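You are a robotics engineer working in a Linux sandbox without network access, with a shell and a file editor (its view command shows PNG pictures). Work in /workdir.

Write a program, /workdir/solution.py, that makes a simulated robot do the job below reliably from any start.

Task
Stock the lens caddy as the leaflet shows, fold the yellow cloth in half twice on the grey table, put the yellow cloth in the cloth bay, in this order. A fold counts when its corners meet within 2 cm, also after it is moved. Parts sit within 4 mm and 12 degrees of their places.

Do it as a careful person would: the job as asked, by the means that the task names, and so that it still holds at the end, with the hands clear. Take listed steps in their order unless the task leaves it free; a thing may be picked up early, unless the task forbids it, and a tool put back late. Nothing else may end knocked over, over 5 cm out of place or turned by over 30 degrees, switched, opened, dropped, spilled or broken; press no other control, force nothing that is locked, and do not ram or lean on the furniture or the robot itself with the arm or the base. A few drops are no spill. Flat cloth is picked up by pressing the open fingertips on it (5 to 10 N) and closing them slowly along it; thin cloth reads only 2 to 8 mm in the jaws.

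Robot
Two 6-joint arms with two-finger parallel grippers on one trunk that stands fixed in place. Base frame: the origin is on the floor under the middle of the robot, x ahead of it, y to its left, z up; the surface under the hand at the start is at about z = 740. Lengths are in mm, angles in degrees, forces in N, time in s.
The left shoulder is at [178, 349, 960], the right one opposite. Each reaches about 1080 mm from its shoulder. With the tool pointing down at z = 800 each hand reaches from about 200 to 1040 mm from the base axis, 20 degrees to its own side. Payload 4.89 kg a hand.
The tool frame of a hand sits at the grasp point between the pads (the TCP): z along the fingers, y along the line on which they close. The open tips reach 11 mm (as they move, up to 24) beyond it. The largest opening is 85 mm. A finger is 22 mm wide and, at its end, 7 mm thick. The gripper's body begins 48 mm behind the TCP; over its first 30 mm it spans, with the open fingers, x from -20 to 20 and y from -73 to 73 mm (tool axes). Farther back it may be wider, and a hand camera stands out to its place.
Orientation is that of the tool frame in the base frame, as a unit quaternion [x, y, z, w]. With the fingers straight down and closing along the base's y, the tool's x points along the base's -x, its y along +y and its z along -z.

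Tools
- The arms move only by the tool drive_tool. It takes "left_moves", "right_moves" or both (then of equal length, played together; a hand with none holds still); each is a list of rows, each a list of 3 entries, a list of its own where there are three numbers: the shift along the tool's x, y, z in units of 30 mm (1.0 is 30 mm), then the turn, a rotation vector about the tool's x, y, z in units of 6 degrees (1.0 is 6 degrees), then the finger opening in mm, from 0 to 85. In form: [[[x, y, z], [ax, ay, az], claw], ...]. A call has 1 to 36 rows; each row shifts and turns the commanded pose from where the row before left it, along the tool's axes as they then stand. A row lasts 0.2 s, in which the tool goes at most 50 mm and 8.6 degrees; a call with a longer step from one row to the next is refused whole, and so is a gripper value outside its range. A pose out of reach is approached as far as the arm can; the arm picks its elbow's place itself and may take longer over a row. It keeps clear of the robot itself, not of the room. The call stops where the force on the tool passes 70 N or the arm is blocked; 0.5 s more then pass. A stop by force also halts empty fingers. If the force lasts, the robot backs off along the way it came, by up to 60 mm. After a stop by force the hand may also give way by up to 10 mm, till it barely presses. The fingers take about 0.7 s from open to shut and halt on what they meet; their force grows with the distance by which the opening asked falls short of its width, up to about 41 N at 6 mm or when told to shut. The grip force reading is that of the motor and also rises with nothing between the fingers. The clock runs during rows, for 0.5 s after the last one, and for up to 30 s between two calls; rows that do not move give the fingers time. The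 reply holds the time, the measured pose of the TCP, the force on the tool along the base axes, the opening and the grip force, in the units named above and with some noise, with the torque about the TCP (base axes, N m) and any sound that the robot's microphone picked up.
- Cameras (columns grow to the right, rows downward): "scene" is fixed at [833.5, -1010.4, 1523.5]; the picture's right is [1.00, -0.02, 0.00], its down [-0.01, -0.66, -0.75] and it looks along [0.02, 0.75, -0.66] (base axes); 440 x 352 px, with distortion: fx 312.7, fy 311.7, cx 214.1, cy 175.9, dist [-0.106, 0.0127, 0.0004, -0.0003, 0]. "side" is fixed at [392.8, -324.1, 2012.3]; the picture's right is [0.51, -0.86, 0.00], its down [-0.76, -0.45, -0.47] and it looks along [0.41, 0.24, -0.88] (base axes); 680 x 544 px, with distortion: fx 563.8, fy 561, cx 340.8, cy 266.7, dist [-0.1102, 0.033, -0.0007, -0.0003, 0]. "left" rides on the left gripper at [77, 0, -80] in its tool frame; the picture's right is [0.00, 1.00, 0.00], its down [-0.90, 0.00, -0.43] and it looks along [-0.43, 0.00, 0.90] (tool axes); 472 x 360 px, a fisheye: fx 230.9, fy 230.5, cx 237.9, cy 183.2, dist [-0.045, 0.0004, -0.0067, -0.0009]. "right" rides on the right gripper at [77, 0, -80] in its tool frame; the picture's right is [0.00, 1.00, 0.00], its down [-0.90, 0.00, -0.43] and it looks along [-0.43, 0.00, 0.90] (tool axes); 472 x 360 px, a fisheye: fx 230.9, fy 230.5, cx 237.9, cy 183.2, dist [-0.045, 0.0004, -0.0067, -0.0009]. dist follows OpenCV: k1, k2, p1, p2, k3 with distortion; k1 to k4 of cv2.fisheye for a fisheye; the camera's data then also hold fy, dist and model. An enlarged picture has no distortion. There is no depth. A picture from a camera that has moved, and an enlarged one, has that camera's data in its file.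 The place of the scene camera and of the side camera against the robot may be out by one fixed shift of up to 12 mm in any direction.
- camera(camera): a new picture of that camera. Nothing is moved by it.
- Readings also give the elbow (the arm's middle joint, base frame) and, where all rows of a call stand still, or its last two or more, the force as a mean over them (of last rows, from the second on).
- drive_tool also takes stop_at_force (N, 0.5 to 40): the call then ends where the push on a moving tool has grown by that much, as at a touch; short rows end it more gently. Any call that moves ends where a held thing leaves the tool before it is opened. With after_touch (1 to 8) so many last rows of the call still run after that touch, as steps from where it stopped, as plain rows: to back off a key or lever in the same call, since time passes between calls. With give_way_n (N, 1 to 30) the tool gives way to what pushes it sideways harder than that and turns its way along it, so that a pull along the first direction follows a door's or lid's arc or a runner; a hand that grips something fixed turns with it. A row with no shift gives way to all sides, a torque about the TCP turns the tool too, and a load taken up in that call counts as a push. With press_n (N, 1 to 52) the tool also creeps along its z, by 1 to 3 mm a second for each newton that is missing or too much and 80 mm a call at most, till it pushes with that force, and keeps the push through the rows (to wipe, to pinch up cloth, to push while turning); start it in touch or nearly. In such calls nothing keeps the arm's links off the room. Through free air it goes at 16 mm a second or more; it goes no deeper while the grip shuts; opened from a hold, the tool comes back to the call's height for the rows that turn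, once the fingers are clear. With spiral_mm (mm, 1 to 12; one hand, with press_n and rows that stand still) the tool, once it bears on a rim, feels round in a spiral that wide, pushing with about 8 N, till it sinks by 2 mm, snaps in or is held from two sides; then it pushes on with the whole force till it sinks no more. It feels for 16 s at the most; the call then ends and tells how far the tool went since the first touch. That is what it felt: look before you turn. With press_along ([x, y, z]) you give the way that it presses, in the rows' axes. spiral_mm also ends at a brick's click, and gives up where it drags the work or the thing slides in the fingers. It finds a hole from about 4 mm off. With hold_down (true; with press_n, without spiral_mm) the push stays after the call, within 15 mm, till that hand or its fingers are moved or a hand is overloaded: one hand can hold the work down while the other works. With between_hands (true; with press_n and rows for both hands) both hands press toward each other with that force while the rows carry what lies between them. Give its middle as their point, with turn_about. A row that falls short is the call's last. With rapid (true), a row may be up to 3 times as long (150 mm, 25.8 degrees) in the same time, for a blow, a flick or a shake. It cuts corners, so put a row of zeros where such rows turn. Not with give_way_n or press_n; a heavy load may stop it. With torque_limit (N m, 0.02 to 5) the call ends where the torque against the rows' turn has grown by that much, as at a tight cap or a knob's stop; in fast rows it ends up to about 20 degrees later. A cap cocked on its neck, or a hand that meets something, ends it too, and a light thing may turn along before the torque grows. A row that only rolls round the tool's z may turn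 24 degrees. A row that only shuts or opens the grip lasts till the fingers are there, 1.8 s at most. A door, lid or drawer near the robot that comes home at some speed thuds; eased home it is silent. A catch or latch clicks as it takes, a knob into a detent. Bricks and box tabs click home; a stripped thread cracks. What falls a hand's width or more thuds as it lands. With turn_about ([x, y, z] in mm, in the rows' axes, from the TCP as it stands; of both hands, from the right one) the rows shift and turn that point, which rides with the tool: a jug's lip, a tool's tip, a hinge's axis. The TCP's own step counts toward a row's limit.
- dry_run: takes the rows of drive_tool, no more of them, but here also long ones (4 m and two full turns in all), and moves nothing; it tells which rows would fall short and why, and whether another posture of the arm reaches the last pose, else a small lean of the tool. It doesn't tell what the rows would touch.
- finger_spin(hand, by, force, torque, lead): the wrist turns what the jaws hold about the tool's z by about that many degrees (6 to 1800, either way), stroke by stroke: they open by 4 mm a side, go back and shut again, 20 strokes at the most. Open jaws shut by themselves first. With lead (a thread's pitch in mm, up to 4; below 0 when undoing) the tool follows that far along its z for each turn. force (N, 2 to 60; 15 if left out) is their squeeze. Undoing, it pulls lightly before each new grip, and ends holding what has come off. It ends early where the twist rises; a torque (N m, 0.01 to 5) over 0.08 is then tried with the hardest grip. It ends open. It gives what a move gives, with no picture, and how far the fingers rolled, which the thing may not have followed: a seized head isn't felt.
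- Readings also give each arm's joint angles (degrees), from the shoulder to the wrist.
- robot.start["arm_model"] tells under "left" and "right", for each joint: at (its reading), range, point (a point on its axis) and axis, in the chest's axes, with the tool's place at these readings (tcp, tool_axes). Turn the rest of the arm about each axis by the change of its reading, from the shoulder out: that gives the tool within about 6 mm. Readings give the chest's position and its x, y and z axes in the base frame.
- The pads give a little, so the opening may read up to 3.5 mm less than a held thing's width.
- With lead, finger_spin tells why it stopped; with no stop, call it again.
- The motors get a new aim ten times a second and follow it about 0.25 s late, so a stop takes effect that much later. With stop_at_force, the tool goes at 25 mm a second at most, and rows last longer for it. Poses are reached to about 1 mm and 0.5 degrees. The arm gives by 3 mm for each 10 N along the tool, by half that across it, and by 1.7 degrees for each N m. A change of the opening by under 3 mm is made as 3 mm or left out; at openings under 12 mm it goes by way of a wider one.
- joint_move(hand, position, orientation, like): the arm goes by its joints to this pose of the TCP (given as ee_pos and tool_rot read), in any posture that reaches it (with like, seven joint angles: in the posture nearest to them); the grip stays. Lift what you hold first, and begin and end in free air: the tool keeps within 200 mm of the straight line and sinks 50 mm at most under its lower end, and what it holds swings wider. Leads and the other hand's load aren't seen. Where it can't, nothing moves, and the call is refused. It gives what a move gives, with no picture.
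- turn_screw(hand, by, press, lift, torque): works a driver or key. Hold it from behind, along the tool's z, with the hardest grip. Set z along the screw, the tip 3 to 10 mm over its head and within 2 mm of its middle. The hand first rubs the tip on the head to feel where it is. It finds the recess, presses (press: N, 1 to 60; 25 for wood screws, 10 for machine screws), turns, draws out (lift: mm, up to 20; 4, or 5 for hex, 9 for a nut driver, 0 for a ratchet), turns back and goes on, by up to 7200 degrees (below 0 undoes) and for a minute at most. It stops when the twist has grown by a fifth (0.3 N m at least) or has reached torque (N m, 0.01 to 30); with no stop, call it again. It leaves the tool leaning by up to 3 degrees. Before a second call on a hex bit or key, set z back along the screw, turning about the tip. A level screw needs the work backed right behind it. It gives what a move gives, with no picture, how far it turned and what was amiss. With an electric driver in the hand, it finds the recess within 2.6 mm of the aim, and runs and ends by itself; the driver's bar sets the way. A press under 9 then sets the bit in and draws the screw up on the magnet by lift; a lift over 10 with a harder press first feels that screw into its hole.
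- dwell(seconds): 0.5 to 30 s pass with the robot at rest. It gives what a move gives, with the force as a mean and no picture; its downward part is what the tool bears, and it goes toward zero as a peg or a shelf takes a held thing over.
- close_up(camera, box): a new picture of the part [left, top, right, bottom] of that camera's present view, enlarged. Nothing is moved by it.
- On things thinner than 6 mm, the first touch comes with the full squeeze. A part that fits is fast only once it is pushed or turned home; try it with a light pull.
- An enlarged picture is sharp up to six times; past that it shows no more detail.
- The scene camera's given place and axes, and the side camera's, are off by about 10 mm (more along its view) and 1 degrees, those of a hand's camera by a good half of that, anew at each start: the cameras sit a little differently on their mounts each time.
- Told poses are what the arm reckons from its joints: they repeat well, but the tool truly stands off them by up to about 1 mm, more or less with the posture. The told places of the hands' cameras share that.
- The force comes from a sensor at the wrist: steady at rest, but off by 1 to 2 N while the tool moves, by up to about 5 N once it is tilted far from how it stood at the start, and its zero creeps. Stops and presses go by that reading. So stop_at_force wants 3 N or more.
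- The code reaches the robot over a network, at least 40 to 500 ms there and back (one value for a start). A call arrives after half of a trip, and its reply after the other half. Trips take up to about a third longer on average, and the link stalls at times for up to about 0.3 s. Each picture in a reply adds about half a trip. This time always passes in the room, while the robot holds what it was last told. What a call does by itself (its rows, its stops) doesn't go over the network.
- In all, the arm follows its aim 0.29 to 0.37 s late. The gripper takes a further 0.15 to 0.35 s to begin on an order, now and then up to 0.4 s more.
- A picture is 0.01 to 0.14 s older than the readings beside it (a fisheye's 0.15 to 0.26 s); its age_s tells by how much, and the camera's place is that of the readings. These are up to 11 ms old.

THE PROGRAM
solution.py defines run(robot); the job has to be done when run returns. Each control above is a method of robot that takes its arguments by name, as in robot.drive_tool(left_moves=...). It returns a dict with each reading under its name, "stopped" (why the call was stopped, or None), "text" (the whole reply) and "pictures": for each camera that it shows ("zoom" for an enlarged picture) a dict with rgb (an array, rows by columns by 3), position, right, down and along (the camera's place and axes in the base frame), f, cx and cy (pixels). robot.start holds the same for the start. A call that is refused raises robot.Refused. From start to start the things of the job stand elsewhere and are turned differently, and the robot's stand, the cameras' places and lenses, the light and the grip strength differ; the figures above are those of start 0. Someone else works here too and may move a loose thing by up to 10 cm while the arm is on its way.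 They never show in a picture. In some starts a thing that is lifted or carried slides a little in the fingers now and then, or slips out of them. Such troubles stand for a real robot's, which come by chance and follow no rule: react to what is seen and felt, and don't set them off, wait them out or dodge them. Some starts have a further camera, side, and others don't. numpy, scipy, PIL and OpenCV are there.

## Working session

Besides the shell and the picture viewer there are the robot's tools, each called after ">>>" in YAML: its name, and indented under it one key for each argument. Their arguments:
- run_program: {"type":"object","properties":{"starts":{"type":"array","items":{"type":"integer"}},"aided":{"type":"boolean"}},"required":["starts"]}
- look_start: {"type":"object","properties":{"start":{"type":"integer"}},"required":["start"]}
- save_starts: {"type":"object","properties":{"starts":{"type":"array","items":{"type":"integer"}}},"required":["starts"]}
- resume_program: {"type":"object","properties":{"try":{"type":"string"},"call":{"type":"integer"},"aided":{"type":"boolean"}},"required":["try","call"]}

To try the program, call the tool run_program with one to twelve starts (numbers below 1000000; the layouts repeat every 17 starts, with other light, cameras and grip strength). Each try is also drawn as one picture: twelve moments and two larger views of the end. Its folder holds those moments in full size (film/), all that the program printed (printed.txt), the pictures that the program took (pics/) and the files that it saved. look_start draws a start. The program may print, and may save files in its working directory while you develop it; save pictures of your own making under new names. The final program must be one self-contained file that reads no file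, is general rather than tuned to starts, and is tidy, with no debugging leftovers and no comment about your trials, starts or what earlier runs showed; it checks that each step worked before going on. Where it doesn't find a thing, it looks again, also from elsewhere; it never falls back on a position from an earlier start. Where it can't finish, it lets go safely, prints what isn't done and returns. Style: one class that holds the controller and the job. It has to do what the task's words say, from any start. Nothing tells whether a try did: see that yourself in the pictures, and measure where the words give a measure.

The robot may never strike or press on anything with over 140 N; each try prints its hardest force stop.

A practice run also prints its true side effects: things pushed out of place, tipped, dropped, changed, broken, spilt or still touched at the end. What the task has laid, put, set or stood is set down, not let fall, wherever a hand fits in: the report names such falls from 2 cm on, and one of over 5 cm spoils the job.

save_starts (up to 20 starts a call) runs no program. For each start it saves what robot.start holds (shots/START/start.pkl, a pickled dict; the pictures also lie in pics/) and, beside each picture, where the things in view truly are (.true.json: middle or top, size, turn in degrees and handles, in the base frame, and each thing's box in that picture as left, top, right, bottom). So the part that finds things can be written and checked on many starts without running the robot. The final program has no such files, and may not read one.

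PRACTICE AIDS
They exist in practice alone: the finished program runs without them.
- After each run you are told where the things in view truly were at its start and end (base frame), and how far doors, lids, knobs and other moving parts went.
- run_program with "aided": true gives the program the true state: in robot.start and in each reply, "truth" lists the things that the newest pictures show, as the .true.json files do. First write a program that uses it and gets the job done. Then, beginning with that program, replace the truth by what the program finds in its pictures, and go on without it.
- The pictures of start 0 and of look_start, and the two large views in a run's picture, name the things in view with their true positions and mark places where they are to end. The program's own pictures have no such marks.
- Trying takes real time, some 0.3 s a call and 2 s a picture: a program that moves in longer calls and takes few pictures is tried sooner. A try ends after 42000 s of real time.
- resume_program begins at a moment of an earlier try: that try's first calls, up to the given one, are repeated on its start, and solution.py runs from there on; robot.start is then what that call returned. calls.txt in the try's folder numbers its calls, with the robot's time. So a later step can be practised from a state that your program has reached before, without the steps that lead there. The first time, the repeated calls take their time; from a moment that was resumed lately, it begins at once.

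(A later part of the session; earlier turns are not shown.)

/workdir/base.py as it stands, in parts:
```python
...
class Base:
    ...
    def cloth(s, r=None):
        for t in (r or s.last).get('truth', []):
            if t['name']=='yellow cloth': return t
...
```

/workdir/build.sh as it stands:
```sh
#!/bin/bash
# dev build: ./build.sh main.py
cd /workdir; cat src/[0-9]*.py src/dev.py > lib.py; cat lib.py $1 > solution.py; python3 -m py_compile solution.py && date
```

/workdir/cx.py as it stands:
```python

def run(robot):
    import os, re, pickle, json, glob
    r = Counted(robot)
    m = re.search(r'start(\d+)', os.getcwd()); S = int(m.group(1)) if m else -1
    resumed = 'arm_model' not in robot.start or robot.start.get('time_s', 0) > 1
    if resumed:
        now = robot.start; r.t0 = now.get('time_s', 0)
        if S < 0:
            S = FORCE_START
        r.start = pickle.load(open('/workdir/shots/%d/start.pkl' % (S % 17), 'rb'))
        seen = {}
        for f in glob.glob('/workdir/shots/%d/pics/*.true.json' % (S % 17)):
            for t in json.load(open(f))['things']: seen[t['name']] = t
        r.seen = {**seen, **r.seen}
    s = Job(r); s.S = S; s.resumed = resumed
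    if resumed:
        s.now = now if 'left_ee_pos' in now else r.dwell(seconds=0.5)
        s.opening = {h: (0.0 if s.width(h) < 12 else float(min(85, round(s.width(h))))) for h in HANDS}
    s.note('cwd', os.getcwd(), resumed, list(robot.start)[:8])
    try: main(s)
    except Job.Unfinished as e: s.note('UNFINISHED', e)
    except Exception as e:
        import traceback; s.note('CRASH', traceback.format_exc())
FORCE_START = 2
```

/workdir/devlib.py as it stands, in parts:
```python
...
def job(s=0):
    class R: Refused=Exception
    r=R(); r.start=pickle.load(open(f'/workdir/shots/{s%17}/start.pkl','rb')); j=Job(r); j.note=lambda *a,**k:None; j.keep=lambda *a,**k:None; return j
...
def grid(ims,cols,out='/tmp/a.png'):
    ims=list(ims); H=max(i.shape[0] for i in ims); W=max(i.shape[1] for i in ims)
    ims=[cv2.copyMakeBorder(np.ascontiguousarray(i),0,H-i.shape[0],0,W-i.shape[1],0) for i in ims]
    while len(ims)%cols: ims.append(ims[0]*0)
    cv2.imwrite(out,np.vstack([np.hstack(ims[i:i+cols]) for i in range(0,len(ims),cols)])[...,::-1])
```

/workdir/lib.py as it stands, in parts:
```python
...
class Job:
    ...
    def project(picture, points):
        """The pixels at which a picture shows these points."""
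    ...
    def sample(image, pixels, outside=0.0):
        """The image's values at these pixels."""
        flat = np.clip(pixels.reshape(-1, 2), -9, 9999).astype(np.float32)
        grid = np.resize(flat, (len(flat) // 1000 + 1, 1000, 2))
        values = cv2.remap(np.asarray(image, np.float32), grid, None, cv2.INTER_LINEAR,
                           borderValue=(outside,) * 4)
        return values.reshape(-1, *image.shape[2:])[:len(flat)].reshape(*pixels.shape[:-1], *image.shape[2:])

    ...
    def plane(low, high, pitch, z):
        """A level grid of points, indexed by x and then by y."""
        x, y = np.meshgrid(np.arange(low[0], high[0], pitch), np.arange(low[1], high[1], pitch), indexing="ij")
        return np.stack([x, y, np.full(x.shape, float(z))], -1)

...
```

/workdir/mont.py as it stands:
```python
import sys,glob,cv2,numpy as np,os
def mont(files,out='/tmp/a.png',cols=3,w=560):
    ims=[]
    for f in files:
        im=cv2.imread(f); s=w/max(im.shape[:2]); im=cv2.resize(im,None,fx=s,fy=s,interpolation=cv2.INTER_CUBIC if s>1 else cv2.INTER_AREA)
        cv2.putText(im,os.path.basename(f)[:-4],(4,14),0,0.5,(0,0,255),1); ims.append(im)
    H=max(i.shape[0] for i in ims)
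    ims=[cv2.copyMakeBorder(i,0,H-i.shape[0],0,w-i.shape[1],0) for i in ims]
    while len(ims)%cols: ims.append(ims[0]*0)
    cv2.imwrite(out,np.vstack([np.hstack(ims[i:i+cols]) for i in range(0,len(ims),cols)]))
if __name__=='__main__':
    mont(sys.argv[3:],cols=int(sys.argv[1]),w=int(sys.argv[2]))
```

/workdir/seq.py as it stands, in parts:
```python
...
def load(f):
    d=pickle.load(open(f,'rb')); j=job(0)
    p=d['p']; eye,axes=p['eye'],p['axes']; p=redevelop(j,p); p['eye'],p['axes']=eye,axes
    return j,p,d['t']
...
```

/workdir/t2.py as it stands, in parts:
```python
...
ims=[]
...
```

```bash
cd /workdir && cat > t23.py <<'EOF'
from devlib import *
import time
j=job(0); ims=[]
def relief(pics,mid,zs=np.arange(-14,50,1.5),size=150,win=4.0):
    gs=[]
    for p in pics:
        g=np.log(p['rgb'][...,:2].astype(np.float32).mean(-1)+8); gs.append(g)
    cost=[]
    for z in zs:
        g=j.plane(mid-size,mid+size,1.,740+z); W=[]
        for p,im in zip(pics,gs):
            w=j.sample(im,j.project(p,g)); w=cv2.GaussianBlur(w,(0,0),1.0)-cv2.GaussianBlur(w,(0,0),3.5); W.append(w/np.sqrt(cv2.GaussianBlur(w*w,(0,0),3)+1e-6))
        W=np.array(W); cost.append(cv2.GaussianBlur(W.var(0),(0,0),win))
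    cost=np.array(cost); k=np.clip(cost.argmin(0),1,len(zs)-2); a,b,c=(np.take_along_axis(cost,(k+d)[None],0)[0] for d in (-1,0,1))
    return zs[k]+(zs[1]-zs[0])*np.clip((a-c)/(2*np.maximum(a+c-2*b,1e-6)),-1,1),b
for S in (0,2,4,8,10,14):
    for f in sorted(glob.glob(f'runs/039_start{S}/k*_stereo.pkl')):
        d=pickle.load(open(f,'rb')); pics=d['p']; mid=np.r_[d['t']['centre'][:2],742.]; t=time.time()
        z,c=relief(pics,mid); print(S,pics[1]['rgb'].shape,round(pics[1]['f']),pics[1].get('model'),round(time.time()-t,1),np.median(c).round(2))
        if 'k001' in f: g=j.plane(mid-150,mid+150,1.,742); ims.append(np.clip(j.sample(pics[1]['rgb'],j.project(pics[1],g)),0,255).astype(np.uint8))
        ims.append(cv2.applyColorMap(np.clip((z+14)*4,0,255).astype(np.uint8),cv2.COLORMAP_TURBO)[...,::-1])
grid(ims,6)
EOF
python3 t23.py
```

```text
0 (472, 472, 3) 495 None 0.5 0.19
0 (472, 472, 3) 368 None 0.4 0.2
2 (472, 472, 3) 495 None 0.4 0.17
2 (472, 472, 3) 369 None 0.4 0.19
4 (472, 472, 3) 494 None 0.5 0.09
4 (472, 472, 3) 368 None 0.5 0.1
8 (472, 472, 3) 495 None 0.5 0.18
8 (472, 472, 3) 368 None 0.5 0.18
10 (472, 472, 3) 495 None 0.5 0.18
10 (472, 472, 3) 368 None 0.5 0.21
14 (472, 472, 3) 494 None 0.5 0.19
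14 (472, 472, 3) 368 None 0.5 0.21
```

View /tmp/a.png

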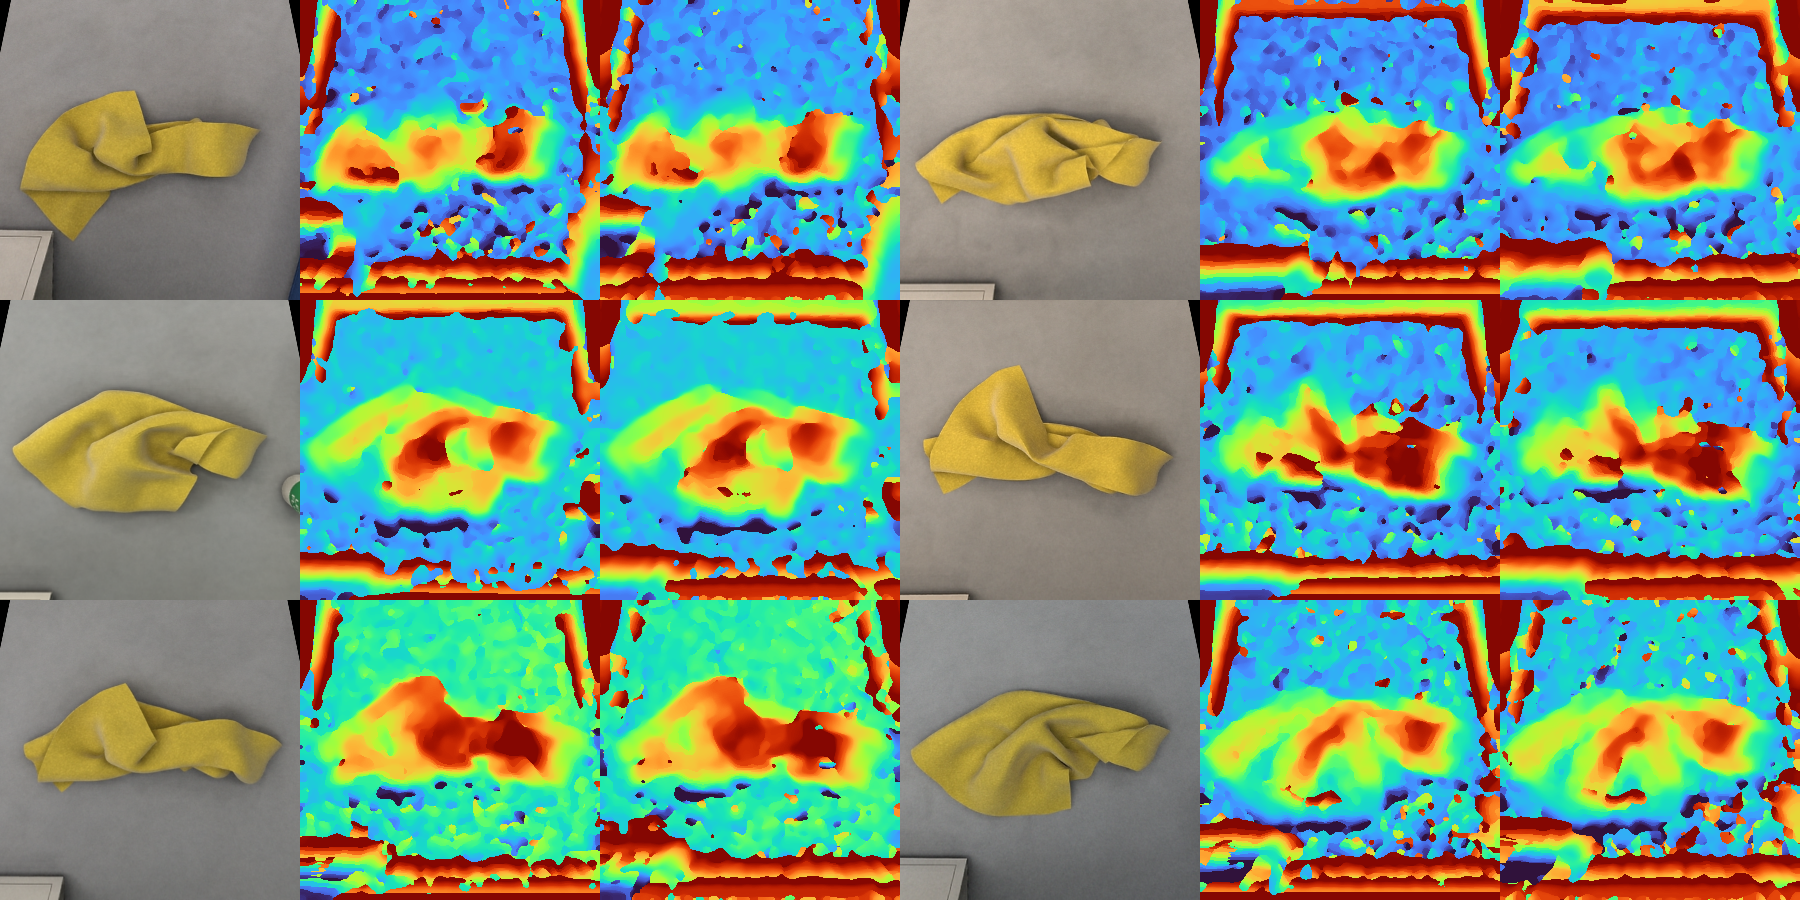

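```bash
cd /workdir
ls -d runs/010_start* runs/014_start* | tr '\n' ' '; ls runs/010_start1/pics | head -20; cat runs/010_start1/pics/$(ls runs/010_start1/pics | grep json | sed -n 6p) | head -c 700; echo; grep -n "def main" -A 25 runs/014_start1/solution.py; python3 mont.py 4 440 runs/010_start{1,2,4,5}/pics/00[0-9]_right.png 2>&1 | tail -1
```

```text
runs/010_start1 runs/010_start2 runs/010_start4 runs/010_start6 runs/010_start7 runs/010_start8 runs/014_start0 runs/014_start1 runs/014_start10 runs/014_start13 runs/014_start14 runs/014_start16 runs/014_start2 runs/014_start4 runs/014_start7 runs/014_start8 000_left.json
000_left.png
000_right.json
000_right.png
000_scene.json
000_scene.png
000_side.json
000_side.png
002_right.json
002_right.png
005_right.json
005_right.png
009_left.json
009_left.png
011_left.json
011_left.png
014_left.json
014_left.png
016_left.json
016_left.png
{"position": [575.2, -330.3, 1080.1], "right": [0.0033, 1.0, 0.0012], "down": [0.6221, -0.003, 0.7829], "along": [0.7829, -0.0018, -0.6221], "f": 230.9, "cx": 237.9, "cy": 183.2, "fy": 230.5, "dist": [-0.045, 0.0004, -0.0067, -0.0009], "model": "fisheye", "age_s": 0.244}
1777:def main(s):
1778-    s.dev_setup(); s.park('left'); s.note('cal', s.calibrate('right'))
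1779-    s.park('right'); s.note('cal', s.calibrate('left'))
1780-    near, trusted = np.array(s.truth('yellow cloth')['centre']), []
1781-    for i in range(8):
1782-        cloth = s.see_cloth(near)
1783-        if cloth is None: raise s.Unfinished('no cloth')
1784-        middle, sides, full = s.rectangle(cloth); size = 2 * np.linalg.norm(sides, axis=1)
1785-        s.cl('STATE %d' % i); s.note('RECT', size, full, cloth['area'])
1786-        if cloth['area'] > .86 and size[0] > 232 and size[1] < 268: break
1787-        near, trusted = s.shake_out(cloth, trusted)
1788-    else: return
1789-    s.note('FLAT')
1790-    near = s.fold(cloth, [np.array([middle + d, middle - d]) for d in sides], 125, (45, 135))
1791-    cloth = s.see_cloth(near); middle, sides, full = s.rectangle(cloth); s.cl('FOLD1'); s.note('RECT', 2 * np.linalg.norm(sides, axis=1), full, cloth['area'])
1792-    near = s.fold(cloth, [np.array([middle + sides[0], middle - sides[0]])], 125, (90,))
1793-    cloth = s.see_cloth(near); middle, sides, full = s.rectangle(cloth); s.cl('FOLD2'); s.note('RECT', 2 * np.linalg.norm(sides, axis=1), full, cloth['area'])
1794-    s.park('right')
AttributeError: 'NoneType' object has no attribute 'shape'
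```

```bash
cd /workdir && ls && wc -l src/* && cat b.sh && cat src/00_head* src/05_init* src/10_motion* src/15_room*
```

```text
__pycache__
at.sh
b.sh
base.py
build.sh
cal0.py
cal1.py
cal2.py
cx.py
devlib.py
e0.py
e1.py
e10.py
e11.py
e12.py
e2.py
e3.py
e4.py
e5.py
e6.py
e7.py
e8.py
e9.py
ed.py
ex.py
ex_stock.py
lg.sh
lib.py
mock.py
mont.py
mounts005.pkl
pics
runs
seq.py
shots
show.sh
solution.py
src
start0
t1.py
t10.py
t11.py
t12.py
t13.py
t2.py
t20.py
t21.py
t22.py
t23.py
t3.py
t4.py
t5.py
t6.py
t7.py
t8.py
t9.py
v.py
   114 src/00_head.py
    27 src/05_init.py
   132 src/10_motion.py
    44 src/15_room.py
   241 src/20_camera.py
    30 src/25_table.py
    93 src/30_caddy.py
    63 src/40_shapes.py
   197 src/45_spot.py
   305 src/50_stock.py
    55 src/55_arms.py
   115 src/60_cloth_see.py
   202 src/65_cloth_hands.py
   163 src/70_fold.py
   182 src/dev.py
  1963 total
#!/bin/bash
cd /workdir; cat cx.py ${1:-ex.py} > /tmp/m.py; ./build.sh /tmp/m.py
"""Stock the lens caddy, fold the yellow cloth twice and lay it in the cloth bay.

Lengths are in mm and angles in degrees. A hand's pose is the array
[x, y, z, yaw, pitch, roll] in the base frame: at zero angles the fingers point
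down, close along y and have the camera behind them; pitch leans the fingers
ahead and roll leans them to the left. A body is a pair (origin, rotation).
"""
from itertools import combinations, islice, product

import cv2
import numpy as np
from scipy import ndimage
from scipy.optimize import least_squares
from scipy.spatial.transform import Rotation

HANDS = ("left", "right")
WORKER = "left"
SIDE = {"left": 1.0, "right": -1.0}
OTHER = {"left": "right", "right": "left"}
UP = np.array([0.0, 0.0, 1.0])
AROUND = np.vstack([np.eye(3), -np.eye(3)])
FINGERS_DOWN = Rotation.from_quat([0, 1, 0, 0])
TABLE_Z = 740.0
TRAVEL_Z = 930.0
# A carried part's foot passes this high over the table: above the tallest part in its hole.
CARRY = 114.0
# Above this height the window's frame stands out over the table's back edge.
WINDOW_Z, WINDOW_FRAME = 1170.0, 40.0

# The hand's camera: its place and a line of sight that passes the fingers (tool frame).
CAMERA_PLACE = np.array([77.0, 0.0, -80.0])
SIGHT = np.array([-0.17, 0.0, 0.985])
# Yaw, distance, lean and side step of the views that tell how a camera sits on its mount.
CALIBRATION_VIEWS = ((0, 310, 0, 130), (0, 310, 0, -130), (-60, 300, -20, 0), (-125, 220, 0, 0),
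                     (0, 215, 0, 0), (0, 330, 25, 0), (70, 300, -15, 0), (125, 220, 0, 0))

# The arm: tool to wrist, the wrist's two offsets, and the span of the two long links.
WRIST_BACK, WRIST_ASIDE, WRIST_AHEAD, ARM_SPAN = 242.0, 134.0, 100.0, 817.0

# Balls (x, y, z in the tool frame, and radius) that fill a nearly shut hand and its camera.
HAND_BALLS = np.array([(0, y, z, radius) for z, aside, radius in ((8, 12, 16), (-20, 22, 22), (-55, 42, 26))
                       for y in (-aside, aside)]
                      + [(0, 0, -100, 46), (0, 0, -145, 46), (50, 0, -92, 26), (80, 0, -87, 32)], float)
ARM_GAP = 25.0
LEANS = [lean for lean in product(range(-48, 49, 8), repeat=2) if np.hypot(*lean) < 52]
# Both hands work best near this place.
WORKPLACE = np.array([450.0, 0.0, TABLE_Z])

# The caddy, in its own frame: x across it, y towards the cloth bay, z up from the table.
CADDY_HALF = np.array([91.0, 158.0])
CADDY_TOP, CADDY_FLOOR, FOAM_TOP = 27.5, 4.0, 22.0
FOAM_MIDDLE = np.array([0.0, -86.0, FOAM_TOP])
BAY_MIDDLE = np.array([0.0, 69.0, CADDY_FLOOR])
BAY_HALF = np.array([87.0, 85.0])

# The parts in the leaflet's order. hole: x, y and radius in the caddy's frame.
# profile: (height, radius, colour from there on) up the outline of the round part.
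# hold: height of the fingertips over the part's foot, and the width that they meet.
PARTS = {
    "spare lens": dict(
        hole=(-55.0, -54.0, 27.0), hold=(26.0, 52.0), mark=("dusky", 32.0),
        profile=[(0, 25, "black"), (2, 26, "black"), (40.5, 26, "black"), (42, 24.5, "brown"),
                 (42, 21, "black"), (38, 21, "any")]),
    "air blower": dict(
        hole=(10.0, -54.0, 21.0), hold=(29.5, 39.0), mark=("orange", 32.0),
        profile=[(0, 17.5, "orange"), (6, 19.5, "orange"), (41.5, 19.5, "orange"), (55, 15.5, "orange"),
                 (63.5, 6.2, "black"), (98, 2, "black")]),
    "wipes tin": dict(
        hole=(64.0, -54.0, 16.0), hold=(34.0, 31.0), mark=("speck", 40.0),
        profile=[(0, 15, "steel"), (23.5, 15, "white"), (44, 15, "steel"), (44, 15.5, "steel"),
                 (54, 15.5, "steel"), (56, 14.8, "steel")]),
    "lens fluid bottle": dict(
        hole=(-64.0, -124.0, 17.0), hold=(30.0, 32.0), mark=("green", 34.0),
        profile=[(0, 16, "white"), (20.5, 16, "green"), (47, 16, "white"), (51.5, 16, "white"),
                 (58.5, 7.5, "green"), (72, 7.5, "green"), (80, 3.5, "green")]),
    "swab tube": dict(
        hole=(-15.0, -124.0, 13.0), hold=(50.0, 26.0), mark=("red", 72.0),
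        profile=[(0, 12, "white"), (63.5, 12, "red"), (63.5, 13, "red"), (75, 13, "red"), (76, 12, "red")]),
    "lens brush": dict(
        hole=(27.0, -124.0, 10.0), hold=(28.0, 18.0), mark=("yellow", 22.0),
        profile=[(0, 9, "yellow"), (44, 9, "yellow"), (45, 7.5, "steel"), (57, 7.5, "brown"),
                 (68, 9.5, "brown"), (76, 7.5, "brown")]),
    "inspection torch": dict(
        hole=(68.0, -124.0, 12.0), hold=(44.0, 17.0), mark=("purple", 37.0),
        profile=[(0, 11, "purple"), (17.5, 11, "purple"), (26, 8.5, "purple"), (71, 8.5, "purple"),
                 (74, 7, "purple")]),
}
# How far the jaws shut past a part's width to hold it, and open past it to let it go.
SQUEEZE, RELEASE = 5.5, 8.0

# The cloth's side, and the opening with which the fingertips are set on it.
CLOTH, PINCH = 250.0, 35.0
# How far inside an edge it is pinched, how high the hands come in over it, and how far it is drawn along.
INSET, HOVER, DRAG = 14.0, 80.0, 45.0

# Grips on the corners of an edge. Their place, the ridge that they raise and the hand's slide
# are given back from the edge and along it. A scoop has one fingertip beside the cloth and takes every layer.
CORNER_PINCH = dict(opening=32.0, place=(16, 27), ridge=(1, 0), slide=(0, 1), release=True)
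SCOOP = dict(opening=55.0, place=(38, 17), ridge=(0, 1), slide=(1, 0), release=False)

# Hue range, least saturation and least brightness (the table's is 1) of each colour.
COLOURS = {
    "red": (-15, 12, 0.4, 0.3), "orange": (13, 33, 0.55, 0.35), "yellow": (36, 68, 0.36, 0.2),
    "green": (120, 165, 0.29, 0.25), "blue": (200, 236, 0.4, 0.15), "violet": (242, 268, 0.22, 0.05),
    "purple": (272, 320, 0.3, 0.15),
}


class Job:
    """The controller of both arms and the job that they do."""

    class Unfinished(Exception):
        """A step could not be done."""

    def __init__(self, robot):
        self.robot = robot
        self.now = robot.start
        chest = np.array(self.now["chest position"], float)
        self.shoulder = {hand: chest + self.now["arm_model"][hand]["point"][0] for hand in HANDS}
        self.opening = {hand: 85.0 for hand in HANDS}
        self.mount = {hand: np.zeros(6) for hand in HANDS}
        self.skews = {hand: [] for hand in HANDS}
        self.grey = {hand: np.full(3, 150.0) for hand in HANDS}
        self.lens = {}
        for hand in HANDS:
            pose, picture = self.pose(hand), self.now["pictures"][hand]
            back = self.attitude(pose).inv()
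            self.lens[hand] = {**picture, **{key: back.apply(picture[key]) for key in ("right", "down", "along")},
                               "position": CAMERA_PLACE}
        self.table = None
        self.caddy = None
        self.parts = {}
        self.stocked = set()
        self.held = None
        self.in_hand = None
        self.heap = np.zeros((0, 3))
        self.clutter = np.zeros((0, 4))
        self.free = None
        self.pinched = {}
        self.facing = 0.0

    # ------------------------------------------------------------------ motion

    @staticmethod
    def attitude(pose):
        """The tool's rotation at a pose."""
        return Rotation.from_euler("ZYX", [pose[3], -pose[4], pose[5]], degrees=True) * FINGERS_DOWN

    @staticmethod
    def turn(angle):
        return Rotation.from_euler("z", angle, degrees=True)

    @staticmethod
    def heading(way):
        return np.degrees(np.arctan2(way[1], way[0]))

    @staticmethod
    def unit(way):
        return way / np.maximum(np.linalg.norm(way, axis=-1, keepdims=True), 1e-9)

    @staticmethod
    def wrap(angle, around=0.0):
        return (angle - around + 180.0) % 360.0 - 180.0 + around

    def bearing(self, hand, wrist):
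        """The heading of the arm's plane when its wrist is at that point."""
        out = wrist[:2] - self.shoulder[hand][:2]
        aside = np.arcsin(min(1.0, WRIST_ASIDE / np.linalg.norm(out)))
        return self.heading(out) + SIDE[hand] * np.degrees(aside)

    def pose(self, hand):
        """The measured pose of a hand."""
        return self.pose_of(hand, self.now[hand + "_ee_pos"], Rotation.from_quat(self.now[hand + "_tool_rot"]))

    def pose_of(self, hand, place, rotation):
        yaw, pitch, roll = (rotation * FINGERS_DOWN.inv()).as_euler("ZYX", degrees=True)
        return np.r_[place, self.wrap(yaw, self.bearing(hand, np.asarray(place, float))), -pitch, roll]

    def spare_reach(self, hand, pose):
        """How much farther the arm could stretch at this pose; below zero it can't take it."""
        along = self.attitude(pose).apply(UP)
        wrist = pose[:3] - WRIST_BACK * along
        bearing = self.bearing(hand, wrist)
        if abs(pose[3] - bearing) > 155:
            return -100.0
        aside = self.turn(bearing).apply([0.0, 1.0, 0.0])
        link = wrist - WRIST_AHEAD * self.unit(np.cross(along, aside)) - self.shoulder[hand]
        span = np.linalg.norm(link - (link @ aside) * aside)
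        return min(ARM_SPAN - 10 - span, span - 220)

    def drive(self, rows, **options):
        """Plays rows for one or both hands; returns why they were stopped, or None."""
        for first in range(0, len(next(iter(rows.values()))), 36):
            moves = {hand + "_moves": rows[hand][first:first + 36] for hand in rows}
            self.now = self.robot.drive_tool(**moves, **options)
            if self.now["stopped"]:
                self.note("stop", self.now["stopped"][:110])
                return self.now["stopped"]
        return None

    def still(self, hand, count):
        return [[[0, 0, 0], [0, 0, 0], float(self.opening[hand])]] * count

    def move(self, ways, step=45.0, rest=0, **options):
        """Takes the hands together through their lists of poses, by step mm a row at most."""
        at = {hand: self.pose(hand) for hand in ways}
        rows = {hand: [] for hand in ways}
        for goals in zip(*ways.values()):
            legs = [np.asarray(goal, float) - at[hand] for hand, goal in zip(ways, goals)]
            count = max(1, *(int(np.ceil(max(np.linalg.norm(leg[:3]) / step, np.abs(leg[3:]).sum() / 8)))
                             for leg in legs))
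            for hand, leg in zip(ways, legs):
                for _ in range(count):
                    back = self.attitude(at[hand]).inv()
                    at[hand] = at[hand] + leg / count
                    swing = (back * self.attitude(at[hand])).as_rotvec(degrees=True)
                    rows[hand].append([(back.apply(leg[:3] / count) / 30).tolist(),
                                       (swing / 6).tolist(), float(self.opening[hand])])
        return self.drive({hand: rows[hand] + self.still(hand, rest) for hand in ways}, **options)

    def go(self, hand, *poses, **options):
        return self.move({hand: poses}, **options)

    def settle(self, hand, pose):
        """Takes up what a move has left between the hand and its goal."""
        for _ in range(3):
            miss = np.abs(self.pose(hand) - pose)
            if miss[:3].max() < 0.3 and miss[3:].max() < 0.3:
                break
            self.go(hand, pose, step=10.0)

    def travel(self, hand, pose, height=TRAVEL_Z, **options):
        """Goes up, across above everything on the table and round the other arm, and down to the pose."""
        here, other = self.pose(hand), self.limbs(OTHER[hand], self.pose(OTHER[hand]))
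        ends = np.array([here, pose], float)
        ends[:, 2] = np.maximum(ends[:, 2], height)
        close = np.linalg.norm(ends[:, :2] - other[0, :2], axis=1) < 400
        ways = []
        for back, aside in sorted(product(range(0, 200, 20), (0, 120, 240)), key=sum):
            way = list(ends - [back, 0, 0, 0, 0, 0])
            if aside:
                way = [way[0], *(way + np.outer(close, [0, SIDE[hand] * aside, 0, 0, 0, 0])), way[1]]
            passed = np.vstack([np.linspace(*leg, 12) for leg in zip(way, way[1:])])
            if all(self.fits(hand, between, -8) for between in passed):
                gap = min(self.apart(self.limbs(hand, between), other) for between in passed)
                ways.append((gap, back, way))
                if gap > ARM_GAP:
                    break
        _, back, way = max(ways, key=lambda way: way[0], default=(0, 180, list(ends - [180, 0, 0, 0, 0, 0])))
        if back:
            way = [self.raised(here, min(70, ends[0, 2] - here[2])), *way]
        stopped = self.go(hand, *way, pose, **options)
        if stopped:
            self.go(hand, self.raised(self.pose(hand), 60))
        return stopped

    @staticmethod
    def raised(pose, by):
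        return pose + np.array([0, 0, by, 0, 0, 0.0])

    def jaws(self, openings, rows=2):
        self.opening.update(openings)
        self.drive({hand: self.still(hand, rows) for hand in openings})

    def width(self, hand):
        return self.now[hand + "_gripper_width"]

    def park(self, hand):
        """Draws a hand back to its own side, out of the other's way and view."""
        pose = np.array([430.0, SIDE[hand] * 480, 1080.0, 0, 0, 0])
        if np.abs(self.pose(hand) - pose).max() > 5:
            self.travel(hand, pose)

    # ------------------------------------------------------ room round the hand

    @staticmethod
    def tip_length(opening):
        """How far the fingertips reach beyond the tool point at this opening."""
        return np.interp(opening, [0, 20, 35, 50, 65, 85], [24.3, 23.8, 22.7, 20.7, 17.5, 11.0])

    def hand_boxes(self, opening):
        """Fingers (eight boxes), palm, body and camera as low and high corners in the tool frame."""
        tip, pad = self.tip_length(opening), opening / 2
        finger = [((-11, pad, tip - 18), (11, pad + 8, tip)),
                  ((-13, pad, tip - 36), (13, pad + 15, tip - 18)),
                  ((-18, pad, tip - 50), (18, pad + 24, tip - 36)),
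                  ((-20, max(pad - 10, 0), -78), (20, max(pad + 31, 62), tip - 50))]
        mirrored = [((a[0], -b[1], a[2]), (b[0], -a[1], b[2])) for a, b in finger]
        body = [((-20, -40, -78), (20, 40, -48)), ((-42, -50, -200), (42, 50, -78)),
                ((42, -25, -112), (102, 25, -62))]
        return np.array(finger + mirrored + body, float)

    def corners(self, pose, opening):
        """The corners of the hand's boxes in the base frame."""
        boxes = self.hand_boxes(opening)
        picks = np.indices((2, 2, 2)).reshape(3, -1).T
        return pose[:3] + self.attitude(pose).apply(boxes[:, picks, [0, 1, 2]].reshape(-1, 3))

    def fits(self, hand, pose, margin=0.0, opening=None):
        """Whether the arm can take the pose and stay this far off the wall behind the table."""
        if self.spare_reach(hand, pose) < min(margin, 0):
            return False
        if self.table is None:
            return True
        wrist = pose[:3] - WRIST_BACK * self.attitude(pose).apply(UP)
        points = np.vstack([self.corners(pose, opening or self.opening[hand]), wrist + [70, 0, 60]])
        frame = np.where(points[:, 2] > WINDOW_Z, WINDOW_FRAME, 0.0)
        return (points[:, 0] + frame).max() < self.table[1][0] - margin

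    def gap(self, pose, opening, points):
        """The least distance from the hand to any of these points."""
        local = self.attitude(pose).inv().apply(points - pose[:3])
        local = local[np.linalg.norm(local, axis=1) < 230][:, None]
        boxes = self.hand_boxes(opening)
        outside = np.maximum(np.maximum(boxes[:, 0] - local, local - boxes[:, 1]), 0)
        return np.linalg.norm(outside, axis=-1).min(initial=100.0)
```

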